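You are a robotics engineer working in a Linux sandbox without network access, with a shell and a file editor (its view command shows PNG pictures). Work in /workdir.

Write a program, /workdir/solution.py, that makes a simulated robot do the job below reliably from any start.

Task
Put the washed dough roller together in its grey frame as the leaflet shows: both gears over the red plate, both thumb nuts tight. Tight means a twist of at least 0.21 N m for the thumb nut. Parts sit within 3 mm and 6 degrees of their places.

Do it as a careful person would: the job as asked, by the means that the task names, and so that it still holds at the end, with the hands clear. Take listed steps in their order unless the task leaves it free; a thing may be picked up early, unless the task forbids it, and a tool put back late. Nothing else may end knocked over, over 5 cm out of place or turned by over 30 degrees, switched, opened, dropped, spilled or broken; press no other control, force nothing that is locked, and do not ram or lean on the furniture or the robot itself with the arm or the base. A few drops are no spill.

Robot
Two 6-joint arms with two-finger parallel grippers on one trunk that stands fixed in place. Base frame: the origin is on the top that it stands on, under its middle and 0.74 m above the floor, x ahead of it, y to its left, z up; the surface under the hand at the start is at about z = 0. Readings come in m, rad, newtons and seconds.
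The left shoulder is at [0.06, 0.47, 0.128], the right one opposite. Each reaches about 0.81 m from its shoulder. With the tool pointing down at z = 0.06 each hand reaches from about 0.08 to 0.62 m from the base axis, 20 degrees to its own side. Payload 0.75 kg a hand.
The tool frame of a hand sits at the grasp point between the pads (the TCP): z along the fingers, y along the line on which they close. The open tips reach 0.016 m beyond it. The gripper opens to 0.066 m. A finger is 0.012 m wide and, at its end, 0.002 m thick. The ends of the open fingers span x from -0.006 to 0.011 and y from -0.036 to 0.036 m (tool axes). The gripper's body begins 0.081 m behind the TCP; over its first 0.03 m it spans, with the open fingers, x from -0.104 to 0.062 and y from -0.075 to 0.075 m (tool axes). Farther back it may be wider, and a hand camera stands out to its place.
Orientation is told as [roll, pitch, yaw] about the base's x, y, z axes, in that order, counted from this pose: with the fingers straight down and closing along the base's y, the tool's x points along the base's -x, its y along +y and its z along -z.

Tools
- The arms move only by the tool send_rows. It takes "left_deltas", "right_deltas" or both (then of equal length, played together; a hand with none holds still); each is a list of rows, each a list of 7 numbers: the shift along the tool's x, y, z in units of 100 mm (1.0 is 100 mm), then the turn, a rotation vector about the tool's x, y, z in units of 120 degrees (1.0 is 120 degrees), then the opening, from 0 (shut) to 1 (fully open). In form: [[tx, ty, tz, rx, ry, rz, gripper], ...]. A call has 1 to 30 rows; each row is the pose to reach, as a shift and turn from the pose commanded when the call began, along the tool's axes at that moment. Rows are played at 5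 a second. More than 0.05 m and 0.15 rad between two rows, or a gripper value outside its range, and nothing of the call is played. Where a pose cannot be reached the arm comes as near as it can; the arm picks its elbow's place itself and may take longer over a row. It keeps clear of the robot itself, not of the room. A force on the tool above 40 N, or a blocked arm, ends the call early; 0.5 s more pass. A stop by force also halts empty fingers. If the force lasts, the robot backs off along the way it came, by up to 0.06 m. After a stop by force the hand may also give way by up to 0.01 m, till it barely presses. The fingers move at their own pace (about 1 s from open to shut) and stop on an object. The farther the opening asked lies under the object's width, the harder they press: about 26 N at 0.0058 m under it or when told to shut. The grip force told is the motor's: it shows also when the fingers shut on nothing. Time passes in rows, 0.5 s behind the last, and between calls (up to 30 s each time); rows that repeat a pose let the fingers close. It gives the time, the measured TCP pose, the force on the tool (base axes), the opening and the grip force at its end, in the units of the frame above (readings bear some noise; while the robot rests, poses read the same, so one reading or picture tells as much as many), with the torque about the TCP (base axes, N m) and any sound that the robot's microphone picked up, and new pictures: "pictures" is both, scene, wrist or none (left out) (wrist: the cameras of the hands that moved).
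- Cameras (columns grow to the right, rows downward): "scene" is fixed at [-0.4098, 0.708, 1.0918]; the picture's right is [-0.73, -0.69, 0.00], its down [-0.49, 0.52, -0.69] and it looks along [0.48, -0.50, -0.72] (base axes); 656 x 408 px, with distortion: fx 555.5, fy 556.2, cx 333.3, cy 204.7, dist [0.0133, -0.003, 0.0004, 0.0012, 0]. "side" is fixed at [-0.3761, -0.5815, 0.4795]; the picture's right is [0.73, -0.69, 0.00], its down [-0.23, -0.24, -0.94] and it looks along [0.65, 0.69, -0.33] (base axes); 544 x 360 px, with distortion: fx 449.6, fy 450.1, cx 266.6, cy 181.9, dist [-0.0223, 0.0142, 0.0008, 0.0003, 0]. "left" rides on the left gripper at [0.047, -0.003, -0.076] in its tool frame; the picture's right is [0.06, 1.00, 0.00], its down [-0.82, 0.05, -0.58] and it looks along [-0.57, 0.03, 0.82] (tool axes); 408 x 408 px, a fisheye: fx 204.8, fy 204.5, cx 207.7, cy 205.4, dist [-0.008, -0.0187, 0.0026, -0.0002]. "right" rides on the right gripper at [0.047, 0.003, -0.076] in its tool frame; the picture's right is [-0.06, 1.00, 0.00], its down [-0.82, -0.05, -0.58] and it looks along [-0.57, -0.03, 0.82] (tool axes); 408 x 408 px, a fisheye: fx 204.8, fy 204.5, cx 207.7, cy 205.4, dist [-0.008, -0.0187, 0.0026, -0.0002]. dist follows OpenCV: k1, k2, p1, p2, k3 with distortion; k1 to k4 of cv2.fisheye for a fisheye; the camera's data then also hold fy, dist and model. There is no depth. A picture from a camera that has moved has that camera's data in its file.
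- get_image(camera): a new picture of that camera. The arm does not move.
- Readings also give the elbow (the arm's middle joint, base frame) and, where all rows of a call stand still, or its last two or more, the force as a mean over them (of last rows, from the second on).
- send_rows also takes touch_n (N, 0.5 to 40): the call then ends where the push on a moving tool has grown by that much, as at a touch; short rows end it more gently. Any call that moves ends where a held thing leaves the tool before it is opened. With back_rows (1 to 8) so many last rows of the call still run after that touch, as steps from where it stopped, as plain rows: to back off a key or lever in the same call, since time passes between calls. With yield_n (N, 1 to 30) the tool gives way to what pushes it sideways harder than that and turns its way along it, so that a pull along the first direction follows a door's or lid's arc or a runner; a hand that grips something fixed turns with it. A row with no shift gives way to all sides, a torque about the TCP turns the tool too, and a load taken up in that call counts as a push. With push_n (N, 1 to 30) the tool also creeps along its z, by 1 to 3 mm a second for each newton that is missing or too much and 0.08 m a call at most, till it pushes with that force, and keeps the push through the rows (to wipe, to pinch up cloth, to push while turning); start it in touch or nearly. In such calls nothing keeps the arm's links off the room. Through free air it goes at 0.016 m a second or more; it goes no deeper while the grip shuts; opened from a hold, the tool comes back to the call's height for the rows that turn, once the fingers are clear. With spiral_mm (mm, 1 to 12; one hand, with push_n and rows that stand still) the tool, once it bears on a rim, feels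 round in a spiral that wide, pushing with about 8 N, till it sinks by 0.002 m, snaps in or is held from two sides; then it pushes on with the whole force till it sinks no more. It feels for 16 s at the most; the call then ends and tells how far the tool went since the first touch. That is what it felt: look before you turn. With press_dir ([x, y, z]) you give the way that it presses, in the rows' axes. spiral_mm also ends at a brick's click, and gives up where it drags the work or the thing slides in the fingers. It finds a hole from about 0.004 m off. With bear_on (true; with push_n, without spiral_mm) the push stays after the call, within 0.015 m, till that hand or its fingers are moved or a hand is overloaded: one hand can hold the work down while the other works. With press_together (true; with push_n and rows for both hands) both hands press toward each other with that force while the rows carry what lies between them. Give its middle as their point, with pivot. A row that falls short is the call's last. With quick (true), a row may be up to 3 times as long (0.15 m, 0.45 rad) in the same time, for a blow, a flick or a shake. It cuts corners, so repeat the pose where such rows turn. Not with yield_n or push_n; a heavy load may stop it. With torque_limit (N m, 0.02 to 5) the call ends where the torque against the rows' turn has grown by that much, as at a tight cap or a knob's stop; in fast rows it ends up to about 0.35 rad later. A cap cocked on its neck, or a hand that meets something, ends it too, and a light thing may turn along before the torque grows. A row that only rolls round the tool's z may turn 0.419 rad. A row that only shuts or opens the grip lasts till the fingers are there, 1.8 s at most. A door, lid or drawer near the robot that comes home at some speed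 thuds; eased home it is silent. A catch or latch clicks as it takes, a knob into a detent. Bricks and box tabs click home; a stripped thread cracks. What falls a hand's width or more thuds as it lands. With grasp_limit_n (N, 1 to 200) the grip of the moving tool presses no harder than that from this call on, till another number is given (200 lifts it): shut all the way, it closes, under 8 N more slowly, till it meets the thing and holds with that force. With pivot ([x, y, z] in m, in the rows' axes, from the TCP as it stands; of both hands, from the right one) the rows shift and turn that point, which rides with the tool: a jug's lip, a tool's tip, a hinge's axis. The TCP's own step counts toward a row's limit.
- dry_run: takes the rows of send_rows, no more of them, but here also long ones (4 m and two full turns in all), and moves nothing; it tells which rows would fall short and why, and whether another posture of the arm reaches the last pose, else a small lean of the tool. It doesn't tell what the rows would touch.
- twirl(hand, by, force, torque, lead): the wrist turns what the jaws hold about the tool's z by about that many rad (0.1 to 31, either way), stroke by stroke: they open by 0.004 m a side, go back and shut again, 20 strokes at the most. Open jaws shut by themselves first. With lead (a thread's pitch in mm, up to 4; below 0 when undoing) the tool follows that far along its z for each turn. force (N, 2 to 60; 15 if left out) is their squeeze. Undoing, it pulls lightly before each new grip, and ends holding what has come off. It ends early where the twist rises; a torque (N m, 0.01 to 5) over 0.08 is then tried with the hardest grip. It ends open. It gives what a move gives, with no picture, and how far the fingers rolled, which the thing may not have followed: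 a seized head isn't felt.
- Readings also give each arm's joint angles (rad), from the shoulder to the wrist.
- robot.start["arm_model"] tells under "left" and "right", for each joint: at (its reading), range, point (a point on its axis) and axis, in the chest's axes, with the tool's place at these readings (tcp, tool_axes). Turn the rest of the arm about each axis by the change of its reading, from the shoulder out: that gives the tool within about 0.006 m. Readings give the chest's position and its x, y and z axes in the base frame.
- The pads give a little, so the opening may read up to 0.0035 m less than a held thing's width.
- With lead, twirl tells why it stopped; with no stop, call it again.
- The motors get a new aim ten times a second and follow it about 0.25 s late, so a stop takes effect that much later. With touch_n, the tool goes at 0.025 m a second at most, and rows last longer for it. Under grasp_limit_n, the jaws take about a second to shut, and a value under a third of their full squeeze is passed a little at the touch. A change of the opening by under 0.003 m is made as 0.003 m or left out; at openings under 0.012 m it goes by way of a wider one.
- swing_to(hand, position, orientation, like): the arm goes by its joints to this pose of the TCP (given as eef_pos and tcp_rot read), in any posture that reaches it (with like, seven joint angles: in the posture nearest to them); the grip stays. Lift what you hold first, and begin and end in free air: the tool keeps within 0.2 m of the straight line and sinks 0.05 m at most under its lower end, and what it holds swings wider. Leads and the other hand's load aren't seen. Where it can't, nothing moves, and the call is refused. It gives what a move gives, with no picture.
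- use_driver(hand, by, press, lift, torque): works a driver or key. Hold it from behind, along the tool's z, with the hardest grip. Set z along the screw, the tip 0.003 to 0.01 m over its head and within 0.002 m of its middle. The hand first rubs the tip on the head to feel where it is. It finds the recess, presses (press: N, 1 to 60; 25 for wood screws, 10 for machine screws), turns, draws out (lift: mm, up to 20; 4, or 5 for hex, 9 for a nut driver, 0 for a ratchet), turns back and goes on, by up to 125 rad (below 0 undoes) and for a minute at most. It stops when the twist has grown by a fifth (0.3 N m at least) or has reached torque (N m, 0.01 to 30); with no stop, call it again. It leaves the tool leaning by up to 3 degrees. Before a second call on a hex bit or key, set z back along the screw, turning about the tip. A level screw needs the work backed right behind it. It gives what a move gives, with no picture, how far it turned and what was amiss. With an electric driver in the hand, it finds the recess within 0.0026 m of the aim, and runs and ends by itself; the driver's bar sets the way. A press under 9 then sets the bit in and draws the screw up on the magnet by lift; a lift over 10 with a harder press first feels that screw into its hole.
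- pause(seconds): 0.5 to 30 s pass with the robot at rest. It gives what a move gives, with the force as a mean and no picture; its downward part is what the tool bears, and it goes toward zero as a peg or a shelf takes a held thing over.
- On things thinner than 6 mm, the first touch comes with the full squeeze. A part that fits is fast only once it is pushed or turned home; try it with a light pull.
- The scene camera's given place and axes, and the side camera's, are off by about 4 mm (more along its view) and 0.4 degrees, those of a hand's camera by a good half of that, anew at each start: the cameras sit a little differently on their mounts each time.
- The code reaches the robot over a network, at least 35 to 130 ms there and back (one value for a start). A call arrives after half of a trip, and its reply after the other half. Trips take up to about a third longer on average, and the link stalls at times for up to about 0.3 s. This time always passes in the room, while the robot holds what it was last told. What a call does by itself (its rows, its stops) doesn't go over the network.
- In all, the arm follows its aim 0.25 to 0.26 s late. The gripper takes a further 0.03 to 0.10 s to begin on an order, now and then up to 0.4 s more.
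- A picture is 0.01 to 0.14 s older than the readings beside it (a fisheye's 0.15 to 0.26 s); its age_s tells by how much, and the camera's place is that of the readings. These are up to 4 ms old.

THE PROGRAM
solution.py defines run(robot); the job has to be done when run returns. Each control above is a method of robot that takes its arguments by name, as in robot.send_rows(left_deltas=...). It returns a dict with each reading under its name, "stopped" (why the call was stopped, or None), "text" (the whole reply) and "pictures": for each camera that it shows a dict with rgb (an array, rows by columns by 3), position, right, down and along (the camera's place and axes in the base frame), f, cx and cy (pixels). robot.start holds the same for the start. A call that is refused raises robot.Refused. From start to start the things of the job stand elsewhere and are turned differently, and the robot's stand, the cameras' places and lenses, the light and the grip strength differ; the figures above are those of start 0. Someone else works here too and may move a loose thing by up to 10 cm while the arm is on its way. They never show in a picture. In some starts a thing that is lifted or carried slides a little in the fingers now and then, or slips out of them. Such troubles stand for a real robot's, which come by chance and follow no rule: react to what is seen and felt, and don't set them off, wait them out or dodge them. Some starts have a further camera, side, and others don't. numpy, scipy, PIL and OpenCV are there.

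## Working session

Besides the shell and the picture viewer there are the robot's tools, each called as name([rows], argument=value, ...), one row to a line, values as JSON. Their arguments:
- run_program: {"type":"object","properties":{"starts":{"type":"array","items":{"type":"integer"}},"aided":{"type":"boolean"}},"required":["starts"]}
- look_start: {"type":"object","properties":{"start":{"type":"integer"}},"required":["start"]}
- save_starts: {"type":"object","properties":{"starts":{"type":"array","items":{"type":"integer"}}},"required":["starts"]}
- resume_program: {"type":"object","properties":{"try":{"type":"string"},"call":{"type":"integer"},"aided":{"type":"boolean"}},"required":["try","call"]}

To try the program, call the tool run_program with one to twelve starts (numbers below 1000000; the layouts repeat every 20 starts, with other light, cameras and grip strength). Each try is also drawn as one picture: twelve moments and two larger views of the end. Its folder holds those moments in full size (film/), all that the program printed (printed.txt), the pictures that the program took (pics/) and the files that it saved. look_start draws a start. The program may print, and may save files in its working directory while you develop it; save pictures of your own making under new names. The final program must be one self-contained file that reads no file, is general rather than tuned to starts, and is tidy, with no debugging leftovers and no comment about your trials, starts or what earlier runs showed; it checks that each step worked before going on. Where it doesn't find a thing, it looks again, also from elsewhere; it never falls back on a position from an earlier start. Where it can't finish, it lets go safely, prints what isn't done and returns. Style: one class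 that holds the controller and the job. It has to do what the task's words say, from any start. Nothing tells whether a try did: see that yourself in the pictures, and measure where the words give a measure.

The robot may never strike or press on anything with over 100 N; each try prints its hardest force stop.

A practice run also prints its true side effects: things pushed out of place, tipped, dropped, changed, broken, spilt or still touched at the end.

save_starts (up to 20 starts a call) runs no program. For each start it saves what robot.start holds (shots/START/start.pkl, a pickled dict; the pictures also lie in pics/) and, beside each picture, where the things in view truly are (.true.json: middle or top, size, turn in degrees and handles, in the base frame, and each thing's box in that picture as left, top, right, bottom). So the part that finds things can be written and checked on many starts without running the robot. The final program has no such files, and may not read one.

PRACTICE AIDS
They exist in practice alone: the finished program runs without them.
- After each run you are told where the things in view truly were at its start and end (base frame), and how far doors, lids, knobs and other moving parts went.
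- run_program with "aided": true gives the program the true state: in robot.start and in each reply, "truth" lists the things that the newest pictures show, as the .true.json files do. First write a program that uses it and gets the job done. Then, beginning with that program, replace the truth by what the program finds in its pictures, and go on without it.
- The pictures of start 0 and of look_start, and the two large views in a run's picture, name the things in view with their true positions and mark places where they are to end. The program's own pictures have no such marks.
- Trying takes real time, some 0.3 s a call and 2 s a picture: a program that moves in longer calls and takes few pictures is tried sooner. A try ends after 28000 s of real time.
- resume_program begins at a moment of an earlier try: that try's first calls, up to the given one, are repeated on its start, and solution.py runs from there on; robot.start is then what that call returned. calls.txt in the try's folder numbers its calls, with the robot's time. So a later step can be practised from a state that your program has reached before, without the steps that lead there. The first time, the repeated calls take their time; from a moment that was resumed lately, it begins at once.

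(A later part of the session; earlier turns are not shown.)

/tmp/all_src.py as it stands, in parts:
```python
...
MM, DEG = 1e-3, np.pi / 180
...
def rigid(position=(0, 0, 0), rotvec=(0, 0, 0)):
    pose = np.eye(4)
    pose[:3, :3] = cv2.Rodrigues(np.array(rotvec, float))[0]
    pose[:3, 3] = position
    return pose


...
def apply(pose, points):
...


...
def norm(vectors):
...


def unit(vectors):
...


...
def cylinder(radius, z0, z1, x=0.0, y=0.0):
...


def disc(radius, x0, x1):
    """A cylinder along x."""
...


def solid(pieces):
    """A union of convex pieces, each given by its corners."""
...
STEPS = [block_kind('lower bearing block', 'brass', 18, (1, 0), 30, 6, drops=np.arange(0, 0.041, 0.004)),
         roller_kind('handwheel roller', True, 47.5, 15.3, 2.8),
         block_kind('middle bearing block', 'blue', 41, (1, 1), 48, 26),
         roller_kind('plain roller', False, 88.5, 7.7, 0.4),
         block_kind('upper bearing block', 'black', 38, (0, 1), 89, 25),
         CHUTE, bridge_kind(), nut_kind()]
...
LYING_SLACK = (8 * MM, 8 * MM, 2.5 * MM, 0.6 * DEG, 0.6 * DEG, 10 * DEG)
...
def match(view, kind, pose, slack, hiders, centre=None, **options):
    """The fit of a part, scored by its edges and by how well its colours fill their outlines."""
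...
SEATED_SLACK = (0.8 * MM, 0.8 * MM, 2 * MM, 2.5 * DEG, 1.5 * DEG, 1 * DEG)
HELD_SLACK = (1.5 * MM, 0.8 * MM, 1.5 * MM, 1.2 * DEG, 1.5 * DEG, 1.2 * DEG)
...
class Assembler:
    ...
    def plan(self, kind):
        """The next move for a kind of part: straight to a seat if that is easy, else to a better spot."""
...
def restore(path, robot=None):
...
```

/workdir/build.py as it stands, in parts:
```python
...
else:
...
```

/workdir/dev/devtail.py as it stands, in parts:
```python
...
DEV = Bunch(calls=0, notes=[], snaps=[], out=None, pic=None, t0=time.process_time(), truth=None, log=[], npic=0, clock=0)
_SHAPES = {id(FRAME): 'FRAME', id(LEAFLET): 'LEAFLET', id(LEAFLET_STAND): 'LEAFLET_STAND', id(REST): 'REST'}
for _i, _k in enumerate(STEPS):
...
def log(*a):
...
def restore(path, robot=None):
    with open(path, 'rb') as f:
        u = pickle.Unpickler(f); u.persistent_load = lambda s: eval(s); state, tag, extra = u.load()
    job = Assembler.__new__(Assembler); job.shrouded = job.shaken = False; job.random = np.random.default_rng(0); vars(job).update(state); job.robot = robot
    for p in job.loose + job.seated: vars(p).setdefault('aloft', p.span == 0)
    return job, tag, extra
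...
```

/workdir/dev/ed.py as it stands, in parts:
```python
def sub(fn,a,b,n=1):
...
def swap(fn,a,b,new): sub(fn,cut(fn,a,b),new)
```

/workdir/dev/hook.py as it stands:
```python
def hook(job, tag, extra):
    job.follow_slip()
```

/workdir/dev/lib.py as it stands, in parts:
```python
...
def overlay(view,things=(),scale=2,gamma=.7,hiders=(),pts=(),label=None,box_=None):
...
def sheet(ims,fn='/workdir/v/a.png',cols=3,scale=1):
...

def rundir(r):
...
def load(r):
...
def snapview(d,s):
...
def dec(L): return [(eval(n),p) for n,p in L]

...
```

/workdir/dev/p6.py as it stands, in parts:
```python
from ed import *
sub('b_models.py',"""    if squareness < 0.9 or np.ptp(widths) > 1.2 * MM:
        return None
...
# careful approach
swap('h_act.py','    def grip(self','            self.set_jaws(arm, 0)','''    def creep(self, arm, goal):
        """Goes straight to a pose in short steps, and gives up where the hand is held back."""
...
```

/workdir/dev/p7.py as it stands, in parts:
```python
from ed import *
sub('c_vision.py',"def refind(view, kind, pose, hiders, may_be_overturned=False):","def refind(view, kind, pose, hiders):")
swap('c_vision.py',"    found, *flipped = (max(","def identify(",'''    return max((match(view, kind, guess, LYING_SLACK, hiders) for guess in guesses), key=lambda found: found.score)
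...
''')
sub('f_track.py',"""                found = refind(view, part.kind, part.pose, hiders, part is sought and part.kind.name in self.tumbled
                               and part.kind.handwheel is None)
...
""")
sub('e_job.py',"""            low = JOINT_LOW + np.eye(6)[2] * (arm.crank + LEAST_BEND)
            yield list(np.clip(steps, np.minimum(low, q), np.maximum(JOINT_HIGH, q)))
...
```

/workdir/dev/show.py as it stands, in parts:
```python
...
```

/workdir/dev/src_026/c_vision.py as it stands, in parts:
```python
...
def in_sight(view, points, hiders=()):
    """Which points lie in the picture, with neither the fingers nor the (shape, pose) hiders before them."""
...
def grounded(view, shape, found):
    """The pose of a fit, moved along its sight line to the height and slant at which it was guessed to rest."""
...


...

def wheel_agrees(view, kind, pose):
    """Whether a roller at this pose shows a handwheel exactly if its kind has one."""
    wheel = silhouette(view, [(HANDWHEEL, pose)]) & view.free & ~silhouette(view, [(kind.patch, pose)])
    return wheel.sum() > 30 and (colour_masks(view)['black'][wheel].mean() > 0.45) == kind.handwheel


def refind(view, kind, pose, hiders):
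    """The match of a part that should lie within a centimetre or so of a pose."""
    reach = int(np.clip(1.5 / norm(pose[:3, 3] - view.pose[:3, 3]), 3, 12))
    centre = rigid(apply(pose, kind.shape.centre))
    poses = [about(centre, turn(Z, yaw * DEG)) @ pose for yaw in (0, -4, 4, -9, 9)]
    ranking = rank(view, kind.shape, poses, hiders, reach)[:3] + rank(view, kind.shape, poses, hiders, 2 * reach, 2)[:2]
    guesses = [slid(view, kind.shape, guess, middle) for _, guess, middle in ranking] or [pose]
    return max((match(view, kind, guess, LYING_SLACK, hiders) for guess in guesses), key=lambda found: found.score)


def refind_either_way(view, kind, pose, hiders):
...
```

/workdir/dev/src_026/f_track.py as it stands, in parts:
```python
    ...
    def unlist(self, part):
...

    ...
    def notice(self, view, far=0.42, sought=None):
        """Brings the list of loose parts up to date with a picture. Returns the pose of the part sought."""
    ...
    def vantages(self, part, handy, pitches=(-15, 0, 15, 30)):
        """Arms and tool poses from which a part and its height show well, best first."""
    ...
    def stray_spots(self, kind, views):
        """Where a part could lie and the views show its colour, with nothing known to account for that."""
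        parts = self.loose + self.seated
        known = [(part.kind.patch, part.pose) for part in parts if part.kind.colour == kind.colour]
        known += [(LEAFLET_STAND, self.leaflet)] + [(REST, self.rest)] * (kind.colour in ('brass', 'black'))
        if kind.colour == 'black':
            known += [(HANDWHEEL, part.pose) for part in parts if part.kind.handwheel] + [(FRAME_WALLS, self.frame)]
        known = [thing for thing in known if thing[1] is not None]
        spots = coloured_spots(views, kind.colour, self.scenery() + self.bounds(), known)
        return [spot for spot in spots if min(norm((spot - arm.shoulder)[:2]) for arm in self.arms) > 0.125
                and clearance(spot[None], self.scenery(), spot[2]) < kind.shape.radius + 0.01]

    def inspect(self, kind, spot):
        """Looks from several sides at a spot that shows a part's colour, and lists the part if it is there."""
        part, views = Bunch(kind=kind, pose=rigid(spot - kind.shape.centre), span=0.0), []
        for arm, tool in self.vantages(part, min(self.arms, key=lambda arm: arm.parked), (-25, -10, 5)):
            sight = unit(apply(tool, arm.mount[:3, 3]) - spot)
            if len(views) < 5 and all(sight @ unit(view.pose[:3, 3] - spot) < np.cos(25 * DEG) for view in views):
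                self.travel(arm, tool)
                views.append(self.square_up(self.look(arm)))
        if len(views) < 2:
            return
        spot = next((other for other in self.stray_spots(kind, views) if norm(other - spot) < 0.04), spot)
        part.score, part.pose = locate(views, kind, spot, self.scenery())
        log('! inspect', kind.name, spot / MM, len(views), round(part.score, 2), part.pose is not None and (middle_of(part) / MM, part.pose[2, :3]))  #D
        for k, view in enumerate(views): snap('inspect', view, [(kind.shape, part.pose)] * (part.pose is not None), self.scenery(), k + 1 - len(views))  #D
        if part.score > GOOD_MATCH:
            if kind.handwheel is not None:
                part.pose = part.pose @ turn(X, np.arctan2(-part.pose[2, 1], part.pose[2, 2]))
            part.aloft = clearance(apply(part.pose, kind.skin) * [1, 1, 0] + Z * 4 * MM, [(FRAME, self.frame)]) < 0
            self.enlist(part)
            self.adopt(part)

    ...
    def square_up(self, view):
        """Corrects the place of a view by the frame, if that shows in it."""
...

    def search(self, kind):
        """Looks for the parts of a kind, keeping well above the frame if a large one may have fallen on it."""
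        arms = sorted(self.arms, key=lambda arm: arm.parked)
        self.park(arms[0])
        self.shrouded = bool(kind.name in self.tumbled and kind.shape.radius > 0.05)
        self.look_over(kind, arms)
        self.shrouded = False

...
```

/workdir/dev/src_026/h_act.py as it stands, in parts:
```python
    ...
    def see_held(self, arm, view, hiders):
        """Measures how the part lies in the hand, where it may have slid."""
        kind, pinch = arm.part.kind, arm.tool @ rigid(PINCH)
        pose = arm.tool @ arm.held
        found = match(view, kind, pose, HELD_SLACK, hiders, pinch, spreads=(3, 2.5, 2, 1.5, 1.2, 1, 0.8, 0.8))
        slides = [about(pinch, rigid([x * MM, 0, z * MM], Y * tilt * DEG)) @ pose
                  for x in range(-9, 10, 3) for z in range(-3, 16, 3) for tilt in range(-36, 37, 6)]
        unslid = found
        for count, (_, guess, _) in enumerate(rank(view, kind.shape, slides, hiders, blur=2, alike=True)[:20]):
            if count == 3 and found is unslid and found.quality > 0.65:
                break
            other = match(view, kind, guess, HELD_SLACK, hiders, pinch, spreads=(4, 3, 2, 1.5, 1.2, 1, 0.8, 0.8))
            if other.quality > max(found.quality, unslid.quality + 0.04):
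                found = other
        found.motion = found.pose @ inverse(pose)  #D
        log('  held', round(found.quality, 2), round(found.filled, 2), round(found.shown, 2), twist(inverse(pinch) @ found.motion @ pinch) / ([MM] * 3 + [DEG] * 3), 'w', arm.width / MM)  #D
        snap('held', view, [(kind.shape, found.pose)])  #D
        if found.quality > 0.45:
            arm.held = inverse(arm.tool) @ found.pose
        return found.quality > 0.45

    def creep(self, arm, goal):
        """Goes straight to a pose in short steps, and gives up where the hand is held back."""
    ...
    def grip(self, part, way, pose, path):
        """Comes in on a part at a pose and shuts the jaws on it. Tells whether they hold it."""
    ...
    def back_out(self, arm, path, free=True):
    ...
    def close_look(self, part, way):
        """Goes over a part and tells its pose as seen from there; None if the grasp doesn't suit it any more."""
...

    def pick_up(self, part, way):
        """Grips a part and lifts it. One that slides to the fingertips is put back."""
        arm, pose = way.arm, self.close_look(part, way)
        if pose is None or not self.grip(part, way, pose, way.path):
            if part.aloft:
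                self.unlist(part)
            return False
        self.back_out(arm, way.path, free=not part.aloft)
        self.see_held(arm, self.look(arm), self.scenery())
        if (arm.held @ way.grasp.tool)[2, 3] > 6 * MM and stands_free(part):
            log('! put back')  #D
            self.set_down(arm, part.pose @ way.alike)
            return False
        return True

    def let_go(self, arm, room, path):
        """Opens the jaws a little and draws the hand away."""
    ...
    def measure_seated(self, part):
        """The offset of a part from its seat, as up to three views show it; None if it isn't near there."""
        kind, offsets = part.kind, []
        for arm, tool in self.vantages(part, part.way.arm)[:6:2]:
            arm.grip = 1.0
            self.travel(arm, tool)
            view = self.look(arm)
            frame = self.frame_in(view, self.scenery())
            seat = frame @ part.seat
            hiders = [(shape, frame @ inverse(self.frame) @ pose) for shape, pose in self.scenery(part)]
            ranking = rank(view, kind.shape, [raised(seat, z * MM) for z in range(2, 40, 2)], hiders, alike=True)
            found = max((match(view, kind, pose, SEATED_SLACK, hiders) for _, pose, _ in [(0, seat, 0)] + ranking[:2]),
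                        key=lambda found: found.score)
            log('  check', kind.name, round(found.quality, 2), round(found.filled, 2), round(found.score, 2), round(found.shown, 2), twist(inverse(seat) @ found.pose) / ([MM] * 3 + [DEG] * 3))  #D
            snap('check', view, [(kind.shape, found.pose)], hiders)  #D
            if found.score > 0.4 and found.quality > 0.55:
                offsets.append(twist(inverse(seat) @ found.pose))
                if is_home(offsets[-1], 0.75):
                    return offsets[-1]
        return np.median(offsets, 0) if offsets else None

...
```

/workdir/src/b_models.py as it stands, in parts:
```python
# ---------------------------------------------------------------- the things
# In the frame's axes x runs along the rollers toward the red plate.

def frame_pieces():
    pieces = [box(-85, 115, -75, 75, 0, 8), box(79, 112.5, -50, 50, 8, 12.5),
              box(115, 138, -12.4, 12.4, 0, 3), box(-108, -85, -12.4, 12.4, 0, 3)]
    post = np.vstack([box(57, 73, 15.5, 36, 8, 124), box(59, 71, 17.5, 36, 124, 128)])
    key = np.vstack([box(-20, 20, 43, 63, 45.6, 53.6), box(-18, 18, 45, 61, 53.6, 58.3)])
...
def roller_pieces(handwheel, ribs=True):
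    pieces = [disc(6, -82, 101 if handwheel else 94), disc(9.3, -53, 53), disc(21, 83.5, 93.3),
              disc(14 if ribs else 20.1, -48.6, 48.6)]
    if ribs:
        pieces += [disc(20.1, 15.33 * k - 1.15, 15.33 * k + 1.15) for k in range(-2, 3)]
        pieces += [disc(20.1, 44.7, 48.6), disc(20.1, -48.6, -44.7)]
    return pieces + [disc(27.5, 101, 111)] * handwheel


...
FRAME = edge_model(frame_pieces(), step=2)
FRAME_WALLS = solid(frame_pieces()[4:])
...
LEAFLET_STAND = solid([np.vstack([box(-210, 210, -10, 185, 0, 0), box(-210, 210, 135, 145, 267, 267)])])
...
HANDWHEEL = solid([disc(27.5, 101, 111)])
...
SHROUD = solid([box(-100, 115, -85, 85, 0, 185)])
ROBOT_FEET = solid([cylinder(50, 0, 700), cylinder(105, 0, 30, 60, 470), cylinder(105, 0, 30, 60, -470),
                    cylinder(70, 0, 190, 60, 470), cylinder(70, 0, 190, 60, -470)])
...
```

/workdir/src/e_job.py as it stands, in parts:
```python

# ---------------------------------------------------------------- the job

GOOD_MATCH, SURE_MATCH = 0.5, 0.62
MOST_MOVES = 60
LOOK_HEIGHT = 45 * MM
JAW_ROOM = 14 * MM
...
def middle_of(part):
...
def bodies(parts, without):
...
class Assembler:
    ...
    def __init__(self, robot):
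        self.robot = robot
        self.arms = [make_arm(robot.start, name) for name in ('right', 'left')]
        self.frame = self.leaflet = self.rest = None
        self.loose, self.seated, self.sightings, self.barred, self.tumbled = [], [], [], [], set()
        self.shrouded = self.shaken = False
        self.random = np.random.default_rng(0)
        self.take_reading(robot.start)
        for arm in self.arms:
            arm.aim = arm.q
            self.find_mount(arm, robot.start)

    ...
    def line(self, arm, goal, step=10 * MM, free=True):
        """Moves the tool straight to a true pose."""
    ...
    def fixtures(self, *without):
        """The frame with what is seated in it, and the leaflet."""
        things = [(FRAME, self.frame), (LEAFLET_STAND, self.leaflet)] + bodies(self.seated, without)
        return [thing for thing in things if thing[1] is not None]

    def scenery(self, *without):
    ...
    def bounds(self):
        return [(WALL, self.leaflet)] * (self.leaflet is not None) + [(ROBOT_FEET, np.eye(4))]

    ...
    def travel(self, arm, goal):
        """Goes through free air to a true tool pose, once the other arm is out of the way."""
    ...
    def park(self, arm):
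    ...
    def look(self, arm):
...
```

```bash
cd /workdir; python dev/sum.py 027 9 | cut -c1-170
```

```text
027_start10
142 p35 ! DROP middle bearing block [-17.2 -73.9 199.5] <middle bearing>
144 p35    > send_rows heard: thud, thud <middle bearing>
144 p35 SLIP middle bearing block [195.4 -65.8 199.9] <middle bearing>
149 p37   unlist upper bearing block [112.6 -38.9] 0.4 0.26 0.22 <middle bearing>
270 p57 ! DROP upper bearing block [-100.6 -20.2 197.1] <upper bearing>
272 p57    > send_rows heard: thud <upper bearing>
272 p57 SLIP upper bearing block [ 248.5 18.7 199.5] <upper bearing>
316 p76 ! inspect upper bearing block [ 285.1 -764.4 15.1] 5 0.33 (([ 276.3, -764.1, 23.7]), ([ 0.7, 0.7, 0.2])) <upper bearing>
328 p81 ! inspect upper bearing block [242.8 -86.5 46. ] 5 0.55 (([239.4, -78.9, 61.5]), ([-0.2, -0.1, 1. ])) <upper bearing>
027_start13
149 p36 ! DROP middle bearing block [-22.3 -60.9 155.7] <middle bearing>
151 p36    > send_rows heard: thud, thud <middle bearing>
151 p36 SLIP middle bearing block [ 248.7 42.3 155.7] <middle bearing>
242 p53   held 0.76 0.5 0.95 [ 0.7 -0.1 3.6 0. -0.6 -0.1] w 39.1 <plain roller>
285 p58   seated [-0.3 0.1 -4.9 -0.3 0.1 0. ] <upper bearing>
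290 p59   check upper bearing block 0.78 0.77 0.78 0.79 [ 0.1 0.6 5.2 0.7 1.4 -0. ] <upper bearing>
292 p60   check upper bearing block 0.71 0.81 0.71 0.61 [-0.9 0.8 5. 1.2 1.8 -0.3] <upper bearing>
296 p61   check upper bearing block 0.81 0.95 0.81 0.79 [-0.8 0.3 5.4 0.4 1.6 -0.2] <upper bearing>
296 p61 ! rework plain roller <upper bearing>
027_start16
 67 p23 STOP send_rows stopped in row 2 (right hand): the force on the tool passed its limit at 40 N (the readings are from after the stop); the comma <lower bearing>
 67 p23 ! no grip [ -5.1 -1.4 -12.4 -0.8 -0.6 -1.5] <lower bearing>
 75 p24 STOP send_rows stopped in row 2 (right hand): the force on the tool passed its limit at 40 N (the readings are from after the stop); the comma <lower bearing>
 75 p24 ! no grip [ -4.1 -1. -11.5 -0.9 -0.1 -1. ] <lower bearing>
 86 p25 ! no grip [ 4.3 -1.6 5.6 0.7 -0.7 0.6] <lower bearing>
165 p36 ! DROP middle bearing block [ 81.2 -8.7 225.8] <middle bearing>
167 p36    > send_rows heard: thud <middle bearing>
167 p36 SLIP middle bearing block [208.2 -62.6 226. ] <middle bearing>
169 p37   unlist upper bearing block [ 197.2 -152.3] 0.31 0.0 0.09 <middle bearing>
027_start17
152 p37 ! DROP middle bearing block [-49.1 22.5 177.4] <middle bearing>
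154 p37 SLIP middle bearing block [ 297.2 22. 177.7] <middle bearing>
201 p56 ! inspect middle bearing block [274.5 -53.5 89.8] 5 0.81 (([274.4, -56.4, 88.4]), ([-0., -0., 1.])) <middle bearing>
300 p69 ! DROP upper bearing block [ 104.3 19.7 180.3] <upper bearing>
302 p69    > send_rows heard: thud <upper bearing>
302 p69 SLIP upper bearing block [ 294.9 -130.5 180.8] <upper bearing>
027_start3

027_start4
110 p30 STOP send_rows stopped in row 6 (left hand): the held thing left the tool; the commanded pose is now the measured one at [ 286. 362.8 88. ] w  <handwheel roller>
110 p30 SLIP handwheel roller [ 286.1 378.1 80.4] <handwheel roller>
132 p37   held 0.51 0.0 0.82 [-5.8 -0.9 4.2 0.9 30.6 0.1] w 35.7 <handwheel roller>
132 p37 ! put aside True False <handwheel roller>
133 p37 STOP send_rows stopped in row 6 (left hand): the force on the tool passed its limit at 50 N (the readings are from after the stop); the comman <handwheel roller>
137 p38   held 0.5 0.0 0.92 [-4.8 -0.8 -2.5 0.3 -4.8 0.7] w 36.0 <handwheel roller>
144 p39   unlist handwheel roller [ 147.2 72.5] 0.53 0.43 0.48 <handwheel roller>
195 p46 ! DROP middle bearing block [-19.3 -43.2 212.7] <middle bearing>
197 p46    > send_rows heard: thud <middle bearing>
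027_start5
128 p33   entered [ 0.9 0.1 -4.2 -0.3 0.2 -0. ] entry 6.0 <handwheel roller>
163 p38 ! DROP middle bearing block [ 118.6 60.2 157.6] <middle bearing>
165 p38    > send_rows heard: thud, thud <middle bearing>
165 p38 SLIP middle bearing block [ 376.3 -199.5 158.6] <middle bearing>
271 p61 ! DROP middle bearing block [-31.3 -9.8 264. ] <middle bearing>
273 p61    > send_rows heard: thud <middle bearing>
273 p61 SLIP middle bearing block [305.7 -48.8 265.8] <middle bearing>
304 p70   entered [ -0.9 0.8 -77.4 -0.1 0.7 0.3] entry 80.0 <middle bearing>
348 p78   unlist upper bearing block [ 369.1 -406.1] 0.33 0.0 0.1 <upper bearing>
027_start9
 99 p29   held 0.74 0.52 0.94 [ 0.5 0.2 4.2 -0.2 3. 0. ] w 39.2 <handwheel roller>
133 p32 STOP send_rows stopped in row 6 (left hand): the held thing left the tool; the commanded pose is now the measured one at [ 146.1 -135.4 82.6]  <middle bearing>
133 p32 SLIP middle bearing block [ 146.3 -141.4 43.5] <middle bearing>
252 p52   seated [-0.5 -0.5 -5.6 -0.4 0.3 -0.1] <upper bearing>
287 p58 ! DROP upper bearing block [ -0.4 -81.5 120. ] <upper bearing>
289 p58    > send_rows heard: thud <upper bearing>
289 p58 SLIP upper bearing block [ 185.7 21.4 119.7] <upper bearing>
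335 p68   unlist upper bearing block [ 100. -100.] 0.23 0.0 0.07 <upper bearing>
```

```bash
cd /workdir/dev; cat > e1.py <<'EOF'
from ed import *
sub('e_job.py',"MOST_MOVES = 60\n","MOST_MOVES, MOST_SEARCHES = 60, 7\n")
sub('e_job.py',"        self.shrouded = self.shaken = False\n","        self.shrouded, self.shaken, self.searches = False, False, 0\n")
sub('f_track.py',"""        arms = sorted(self.arms, key=lambda arm: arm.parked)
        self.park(arms[0])
""","""        self.searches += 1
        if self.searches > MOST_SEARCHES:
            raise RuntimeError('no %s was found' % kind.name)
        arms = sorted(self.arms, key=lambda arm: arm.parked)
        self.park(arms[0])
""")
swap('f_track.py',"    def inspect(self, kind, spot):","        if len(views) < 2:",'''    def views_of(self, part, most):
        """Views of a part from different sides."""
        views = []
        for arm, tool in self.vantages(part, min(self.arms, key=lambda arm: arm.parked), (-25, -10, 5)):
            sight = unit(apply(tool, arm.mount[:3, 3]) - middle_of(part))
            if len(views) < most and all(sight @ unit(view.pose[:3, 3] - middle_of(part)) < 0.9 for view in views):
                self.travel(arm, tool)
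                views.append(self.square_up(self.look(arm)))
        return views

    def inspect(self, kind, spot):
        """Looks closely at a spot that shows a part's colour, and lists the part if it is there and no shadow."""
        part = Bunch(kind=kind, pose=rigid(spot - kind.shape.centre), span=0.0)
        views = self.views_of(part, 5)
''')
sub('f_track.py',"        if part.score > GOOD_MATCH:\n            if kind.handwheel","        if part.score > (SURE_MATCH if kind.colour == 'black' else GOOD_MATCH):\n            if kind.handwheel")
swap('h_act.py',"    def pick_up(self, part, way):","        self.see_held(arm, self.look(arm), self.scenery())\n        if (arm.held",'''    def lift(self, arm, way):
        """Lifts the part that was just gripped. One that is caught in the frame is let go again."""
        start = arm.tool
        if not arm.part.aloft:
            self.back_out(arm, way.path)
        elif not all(self.creep(arm, rigid(shift) @ start) for shift in way.path):
            log('! caught')  #D
            self.line(arm, start, free=False)
            self.let_go(arm, way.room, way.path)
        return arm.part is not None

    def pick_up(self, part, way):
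        """Grips a part and lifts it. One that slides to the fingertips is put back."""
        arm, pose = way.arm, self.close_look(part, way)
        if pose is None or not self.grip(part, way, pose, way.path) or not self.lift(arm, way):
            if part.aloft:
                self.unlist(part)
            elif pose is not None:
                for view in self.views_of(part, 2):
                    self.notice(view, 0.3)
            return False
''')
EOF
python e1.py; sed -i 's/job.shrouded = job.shaken = False;/job.shrouded = job.shaken = False; job.searches = 0;/' devtail.py; sed -n '/^110 /,/^150 /p' ../runs/027_start4/log.txt | cut -c1-170 | head -40
```

```text
110 p30 STOP send_rows stopped in row 6 (left hand): the held thing left the tool; the commanded pose is now the measured one at [ 286. 362.8 88. ] w 0.0
110 p30 SLIP handwheel roller [ 286.1 378.1 80.4]
110 p30 CHECKPOINT slip cpu 45 clock 236
116 p32   frame 0.79 0.81 [ 0.1 -2.3 0.3 0.1 0.5 0.2]
116 p32   check lower bearing block 0.8 0.44 0.6 0.89 [ 0.6 0. 0.4 -0.3 -0.3 0.3]
119 p33   frame 0.75 0.78 [ 0.2 -1. -0.2 0.1 -0.1 -0.1]
119 p33   check lower bearing block 0.8 0.87 0.8 0.89 [-1.1 -0.2 0.4 -0.2 0.4 -0.1]
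119 p33 CHECKPOINT plan cpu 48 clock 259
119 p33 PLAN handwheel roller left from [ 284.7 365.5 36. ] to [ 0.6 0. ] via None cost 9.5=0.4+9.1+0.0 tilt 20 drop 0.0
121 p34   close look 0.67 [ 0.1 0.5 0. 0. -0. -0.2] z -1.3
124 p34   settle 1 [-1.1 0.4 -0. -0.1 -0.3 -0.3]
126 p34   gripped 39.1 [-0.9 0.6 -0. -0.2 -0.3 -0. ]
128 p35   held 0.64 0.61 0.95 [-0.9 0.3 -1.1 0.2 -0.3 0.2] w 39.1
129 p35 CHECKPOINT set_in cpu 52 clock 279
130 p36   held 0.63 0.65 0.95 [ 1.1 -0.2 2.9 0.1 -1.3 -0.2] w 39.1
130 p36   frame 0.7 0.31 [-0. -0.2 -0.3 -0. 0.2 0.1]
132 p37   held 0.51 0.0 0.82 [-5.8 -0.9 4.2 0.9 30.6 0.1] w 35.7
132 p37   frame 0.64 0.32 [ 0. -0.4 0.2 0.2 -0.1 0.2]
132 p37 ! put aside True False
133 p37 STOP send_rows stopped in row 6 (left hand): the force on the tool passed its limit at 50 N (the readings are from after the stop); the commanded pose is now the 
135 p37   route short by 23.7 ends [-6.2, 0.4] gap -5.8
137 p38   held 0.5 0.0 0.92 [-4.8 -0.8 -2.5 0.3 -4.8 0.7] w 36.0
139 p38   set down [ 0. -0.7 4.8 -0.3 0.1 0.3]
142 p38 CHECKPOINT plan cpu 60 clock 305
142 p38 PLAN handwheel roller left from [ 147.2 72.5 22.5] to [ 0.6 0. ] via None cost 9.5=0.4+9.1+0.0 tilt 23 drop 0.0
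144 p39   unlist handwheel roller [ 147.2 72.5] 0.53 0.43 0.48
144 p39   close look 0.67 [ 0. 0. 0. 0. 0. 0.] z False
144 p39 CHECKPOINT plan cpu 64 clock 310
144 p39 PLAN handwheel roller left from [ 170.9 99.4 22.5] to [ 0.6 0. ] via None cost 9.5=0.4+9.1+0.0 tilt 23 drop 0.0
146 p40   close look 0.78 [-0.2 -0.5 0. -0. 0. -0. ] z -0.9
149 p40   settle 1 [-0.9 0.4 -0.6 -0.4 0.1 -0.3]
151 p40   gripped 39.4 [-0.6 0.7 -0.7 -0.3 -0. -0.1]
153 p41   held 0.75 0.48 0.95 [-1.3 0.4 -1.4 -0.1 -0.8 0.3] w 39.4
154 p41 CHECKPOINT set_in cpu 67 clock 328
155 p42   held 0.73 0.44 0.95 [ 0.8 -0. 0.9 0.1 1.8 -0.3] w 39.1
155 p42   frame 0.76 0.29 [-0.4 0. 0.2 0. 0.1 0. ]
157 p43   held 0.71 0.37 0.83 [ 0.1 -0.1 -0.2 0. 0. 0. ] w 39.1
157 p43   frame 0.72 0.44 [-0.2 -0.6 0.5 0.1 -0. 0.1]
162 p43   settle 4 [ 0.2 -0.2 1.3 -0.1 -0.1 0. ]
163 p43   entered [-0.4 0.3 -0.2 -0.1 -0. 0.1] entry 6.0
```

```bash
cd /workdir/dev; cat > t54.py <<'EOF'
from lib import *
for run,lo,hi in (('027_start4',28,41),('027_start9',27,29),('026_start124',26,30)):
    d=load(run)
    for s in d['snaps']:
        if s['tag'] in('notice','held') and lo<=s['pic']<=hi:
            v=snapview(d,s)
            for n,p in s['things']:
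                if n.startswith('STEPS[1]') and norm(p[:3,3]-v.pose[:3,3])<.26:
                    k=STEPS[1]; hid=dec(s['hiders'])+[(eval(m),q) for m,q in s['things'] if q is not p]
                    o=[]
                    for x in (-15.33,0,15.33):
                        f=match(v,k,p@rigid(X*x*MM),LYING_SLACK if s['tag']=='notice' else HELD_SLACK,hid)
                        o.append('%.2f/%.2f/%.2f'%(f.quality,f.filled,f.score))
                    print(run,s['tag'],s['pic'],o)
EOF
python t54.py; python show.py 027_start4 31,34,35,36,37,38 1 3
```

```text
027_start4 notice 30 ['0.59/0.27/0.59', '0.77/0.51/0.77', '0.66/0.56/0.65']
027_start4 notice 31 ['0.78/0.39/0.78', '0.64/0.42/0.63', '0.59/0.40/0.55']
027_start4 notice 34 ['0.78/0.36/0.78', '0.67/0.40/0.66', '0.57/0.39/0.54']
027_start4 held 35 ['0.72/0.54/0.72', '0.65/0.62/0.64', '0.56/0.69/0.55']
027_start4 held 36 ['0.72/0.60/0.72', '0.63/0.65/0.61', '0.54/0.70/0.52']
027_start4 held 37 ['0.48/0.00/0.39', '0.47/0.00/0.38', '0.42/0.00/0.33']
027_start4 held 38 ['0.50/0.00/0.40', '0.53/0.00/0.42', '0.51/0.00/0.40']
027_start4 notice 39 ['0.60/0.44/0.60', '0.76/0.82/0.76', '0.62/0.68/0.54']
027_start4 notice 40 ['0.61/0.46/0.61', '0.78/0.77/0.78', '0.64/0.71/0.60']
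027_start4 held 41 ['0.62/0.33/0.62', '0.75/0.47/0.75', '0.64/0.56/0.64']
027_start9 notice 27 ['0.61/0.25/0.61', '0.79/0.64/0.79', '0.62/0.60/0.56']
027_start9 held 28 ['0.58/0.15/0.55', '0.74/0.34/0.74', '0.61/0.43/0.61']
027_start9 held 29 ['0.58/0.29/0.58', '0.74/0.52/0.74', '0.60/0.67/0.53']
026_start124 notice 30 ['0.60/0.20/0.60', '0.76/0.44/0.76', '0.63/0.48/0.62']
```

View /workdir/v/a.png

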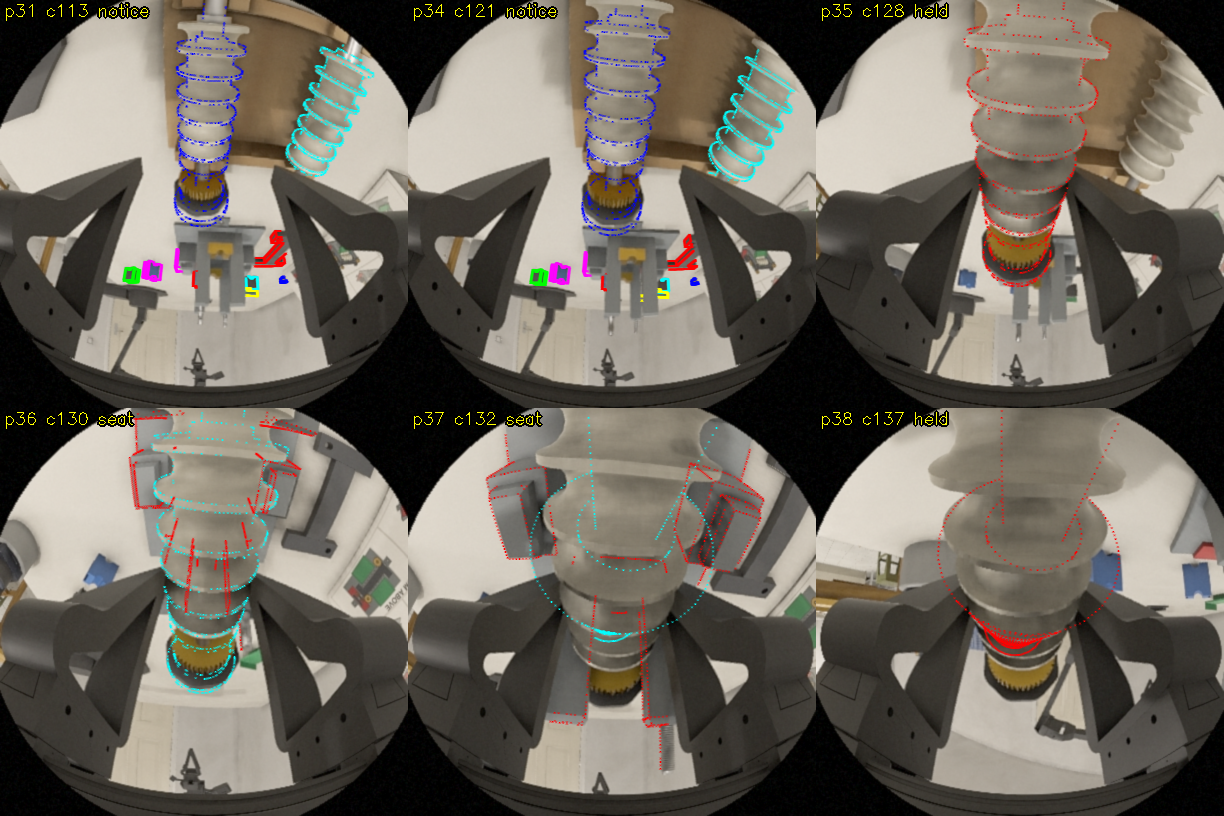

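```bash
cd /workdir/dev; cat > e2.py <<'EOF'
from ed import *
sub('b_models.py',"pieces += [disc(20.1, 15.33 * k - 1.15, 15.33 * k + 1.15) for k in range(-2, 3)]","pieces += [disc(20.1, x - 1.15, x + 1.15) for x in np.arange(-2, 3) * RIB_PITCH / MM]")
sub('b_models.py',"toward the red plate.\n\n","toward the red plate.\n\nRIB_PITCH = 15.33 * MM\n\n\n")
sub('c_vision.py',"""    return max((match(view, kind, guess, LYING_SLACK, hiders) for guess in guesses), key=lambda found: found.score)

""","""    found = best_match(view, kind, guesses, LYING_SLACK, hiders)
    if kind.handwheel is None:
        return found
    other = best_match(view, kind, [grounded(view, kind.shape, found) @ rigid(X * ribs * RIB_PITCH)
                                    for ribs in (-1, 1)], LYING_SLACK, hiders)
    return other if other.score > found.score else found

""")
sub('c_vision.py',"def wheel_agrees(view, kind, pose):","""def best_match(view, kind, poses, slack, hiders):
    return max((match(view, kind, pose, slack, hiders) for pose in poses), key=lambda found: found.score)


def wheel_agrees(view, kind, pose):""")
sub('h_act.py',"""            found = max((match(view, kind, pose, SEATED_SLACK, hiders) for _, pose, _ in [(0, seat, 0)] + ranking[:2]),
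                        key=lambda found: found.score)
""","""            found = best_match(view, kind, [seat] + [pose for _, pose, _ in ranking[:2]], SEATED_SLACK, hiders)
""")
sub('h_act.py',"for x in range(-9, 10, 3) for z","for x in range(-15, 16, 3) for z")
EOF
python e2.py; cat > t55.py <<'EOF'
from lib import *
ims=[]
FOOT=solid([cylinder(105,0,30,60,y) for y in (470,-470)]+[cylinder(50,0,700)])
for run,P,lo,hi in (('027_start16',[.193,-.466,.011],73,120),):
    d=load(run); P=np.array(P); L=[]
    for s in d['snaps']:
        if s['tag']=='notice' and lo<=s['pic']<=hi:
            v=snapview(d,s); dist=norm(v.pose[:3,3]-P)
            if in_sight(v,P[None])[0]: L.append((dist,s,v))
    L.sort(key=lambda e:e[0]); last=0; n=0
    for dist,s,v in L:
        if dist-last<.002 or n>=3: continue
        last=dist; n+=1
        a=np.linspace(0,6.28,200)
        ims.append(overlay(v,[],1,label=f"p{s['pic']} {dist:.2f}",pts=[np.c_[.06+r*np.cos(a),-.47+r*np.sin(a),a*0+z] for r,z in((.105,0),(.105,.03),(.07,.19))]))
sheet(ims,cols=3)
EOF
python t55.py
```

```text
(no output)
```

View /workdir/v/a.png

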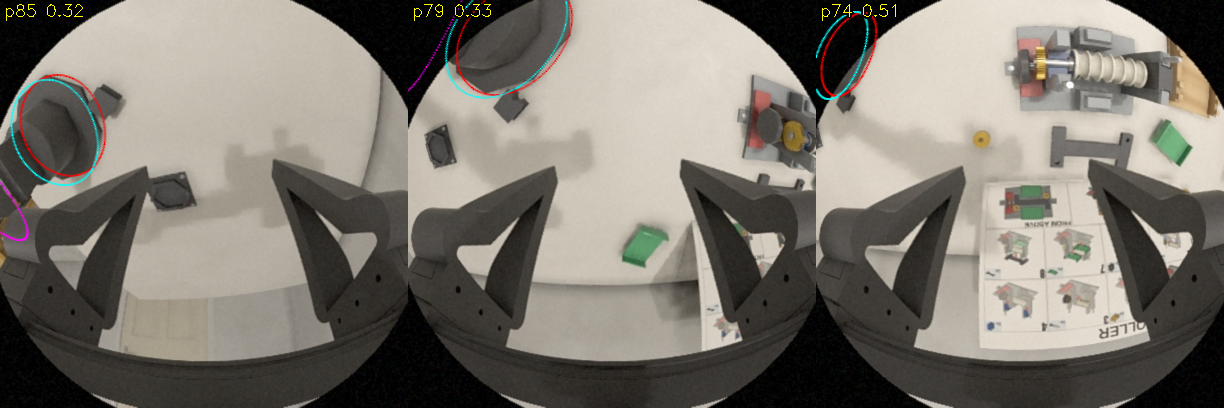

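```bash
cd /workdir/dev; cat > e3.py <<'EOF'
from ed import *
swap('b_models.py',"ROBOT_FEET = solid(","\n\n\n# ------","""FOOT = solid([cylinder(105, 0, 30)])
TRUNK = solid([cylinder(50, 0, 700), cylinder(70, 0, 190, 60, 470), cylinder(70, 0, 190, 60, -470)])""")
sub('e_job.py',"[(ROBOT_FEET, np.eye(4))]","[(TRUNK, np.eye(4))]")
sub('e_job.py','''        """The frame with what is seated in it, and the leaflet."""
        things = [(FRAME, self.frame), (LEAFLET_STAND, self.leaflet)] + bodies(self.seated, without)
''','''        """The frame with what is seated in it, the leaflet and the feet of the arms."""
        things = [(FRAME, self.frame), (LEAFLET_STAND, self.leaflet)] + bodies(self.seated, without)
        things += [(FOOT, rigid(arm.shoulder * [1, 1, 0])) for arm in self.arms]
''')
sub('f_track.py',"""            known += [(HANDWHEEL, part.pose) for part in parts if part.kind.handwheel] + [(FRAME_WALLS, self.frame)]
""","""            known += [(HANDWHEEL, part.pose) for part in parts if part.kind.handwheel] + [(FRAME_WALLS, self.frame)]
            known += [thing for thing in self.fixtures() if thing[0] is FOOT]
""")
EOF
python e3.py; grep -n "ROBOT_FEET" ../src/* ; cat > t56.py <<'EOF'
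from lib import *
d=load('027_start16')
f=sorted(glob.glob(rundir('027_start16')+'/state_*_slip.pkl'),key=lambda f:int(f.split('_')[-2]))
print(f)
job,_,_=restore(f[-1]); 
for a in job.arms: a.part=None
job.tumbled.add(STEPS[4].name)
for pic in (79,85):
    s=[s for s in d['snaps'] if s['pic']==pic and s['tag']=='notice'][0]
    v=snapview(d,s); t=time.time(); job.notice(v); print(pic,time.time()-t,[(p.kind.name[:5],middle_of(p)/MM,round(p.score,2)) for p in job.loose if p.kind.colour=='black'])
t=time.time(); print(job.plan(STEPS[4]) is not None, time.time()-t)
EOF
python t56.py
```

```text
['/workdir/runs/027_start16/state_167_slip.pkl', '/workdir/runs/027_start16/state_218_slip.pkl', '/workdir/runs/027_start16/state_311_slip.pkl', '/workdir/runs/027_start16/state_376_slip.pkl']Traceback (most recent call last):
  File "/workdir/dev/t56.py", line 10, in <module>
    v=snapview(d,s); t=time.time(); job.notice(v); print(pic,time.time()-t,[(p.kind.name[:5],middle_of(p)/MM,round(p.score,2)) for p in job.loose if p.kind.colour=='black'])
                                    ~~~~~~~~~~^^^
  File "/tmp/all_src.py", line 1455, in notice
    snap('notice', view, [(part.kind.shape, part.pose) for part in self.loose], self.fixtures())  #D
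    ~~~~^^^^^^^^^^^^^^^^^^^^^^^^^^^^^^^^^^^^^^^^^^^^^^^^^^^^^^^^^^^^^^^^^^^^^^^^^^^^^^^^^^^^^^^^
  File "/tmp/all_src.py", line 2277, in snap
    DEV.snaps.append(dict(tag=tag, call=DEV.calls, pic=DEV.npic + back, pose=view.pose, fingers=[p for s, p in view.fingers], things=enc(things), hiders=enc(hiders)))
                                                                                                                                                         ~~~^^^^^^^^
  File "/tmp/all_src.py", line 2276, in <lambda>
    enc = lambda L: [(_SHAPES[id(s)], p) for s, p in L]
                      ~~~~~~~^^^^^^^
KeyError: 140648923217824
```

```bash
cd /workdir/dev; sed -i "s/id(REST): 'REST'}/id(REST): 'REST', id(FOOT): 'FOOT'}/" devtail.py; python t56.py 2>&1 | tail -12
```

```text
['/workdir/runs/027_start16/state_167_slip.pkl', '/workdir/runs/027_start16/state_218_slip.pkl', '/workdir/runs/027_start16/state_311_slip.pkl', '/workdir/runs/027_start16/state_376_slip.pkl']
79 0.5777745246887207 [('bridg', array([ 364.56,   26.4 ,    6.  ]), np.float64(0.81))]
85 1.1956257820129395 [('bridg', array([ 364.56,   26.4 ,    6.  ]), np.float64(0.81)), ('upper', array([ 183.87, -465.65,   11.5 ]), np.float64(0.67))]
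  improvised [(16, 3.0, 38), (16, 3.0, 38), (16, 3.0, 38), (17, 3.0, 38)]
PLAN upper bearing block right from [ 173.55 -449.69 11.5 ] to [ 65. 0.] via (([ 100., -180.]), ([ 0., 0., 1.])) cost 22.8=16.7+0.7+0.0 tilt 59 drop 0.0
True 11.301719188690186
```

```bash
cd /workdir; python build.py dev; tail -3 solution.py; df -h /workdir | tail -1
```

```text
2369 lines
        pickle.dump(dict(log=DEV.log, notes=DEV.notes, snaps=DEV.snaps), open('dev.pkl', 'wb'))
        print('calls', DEV.calls, 'pics', DEV.npic, 'cpu %.0f' % (time.process_time() - DEV.t0))
HOOK = False
/dev/vda        252G  6.4G   75G   8% /
```

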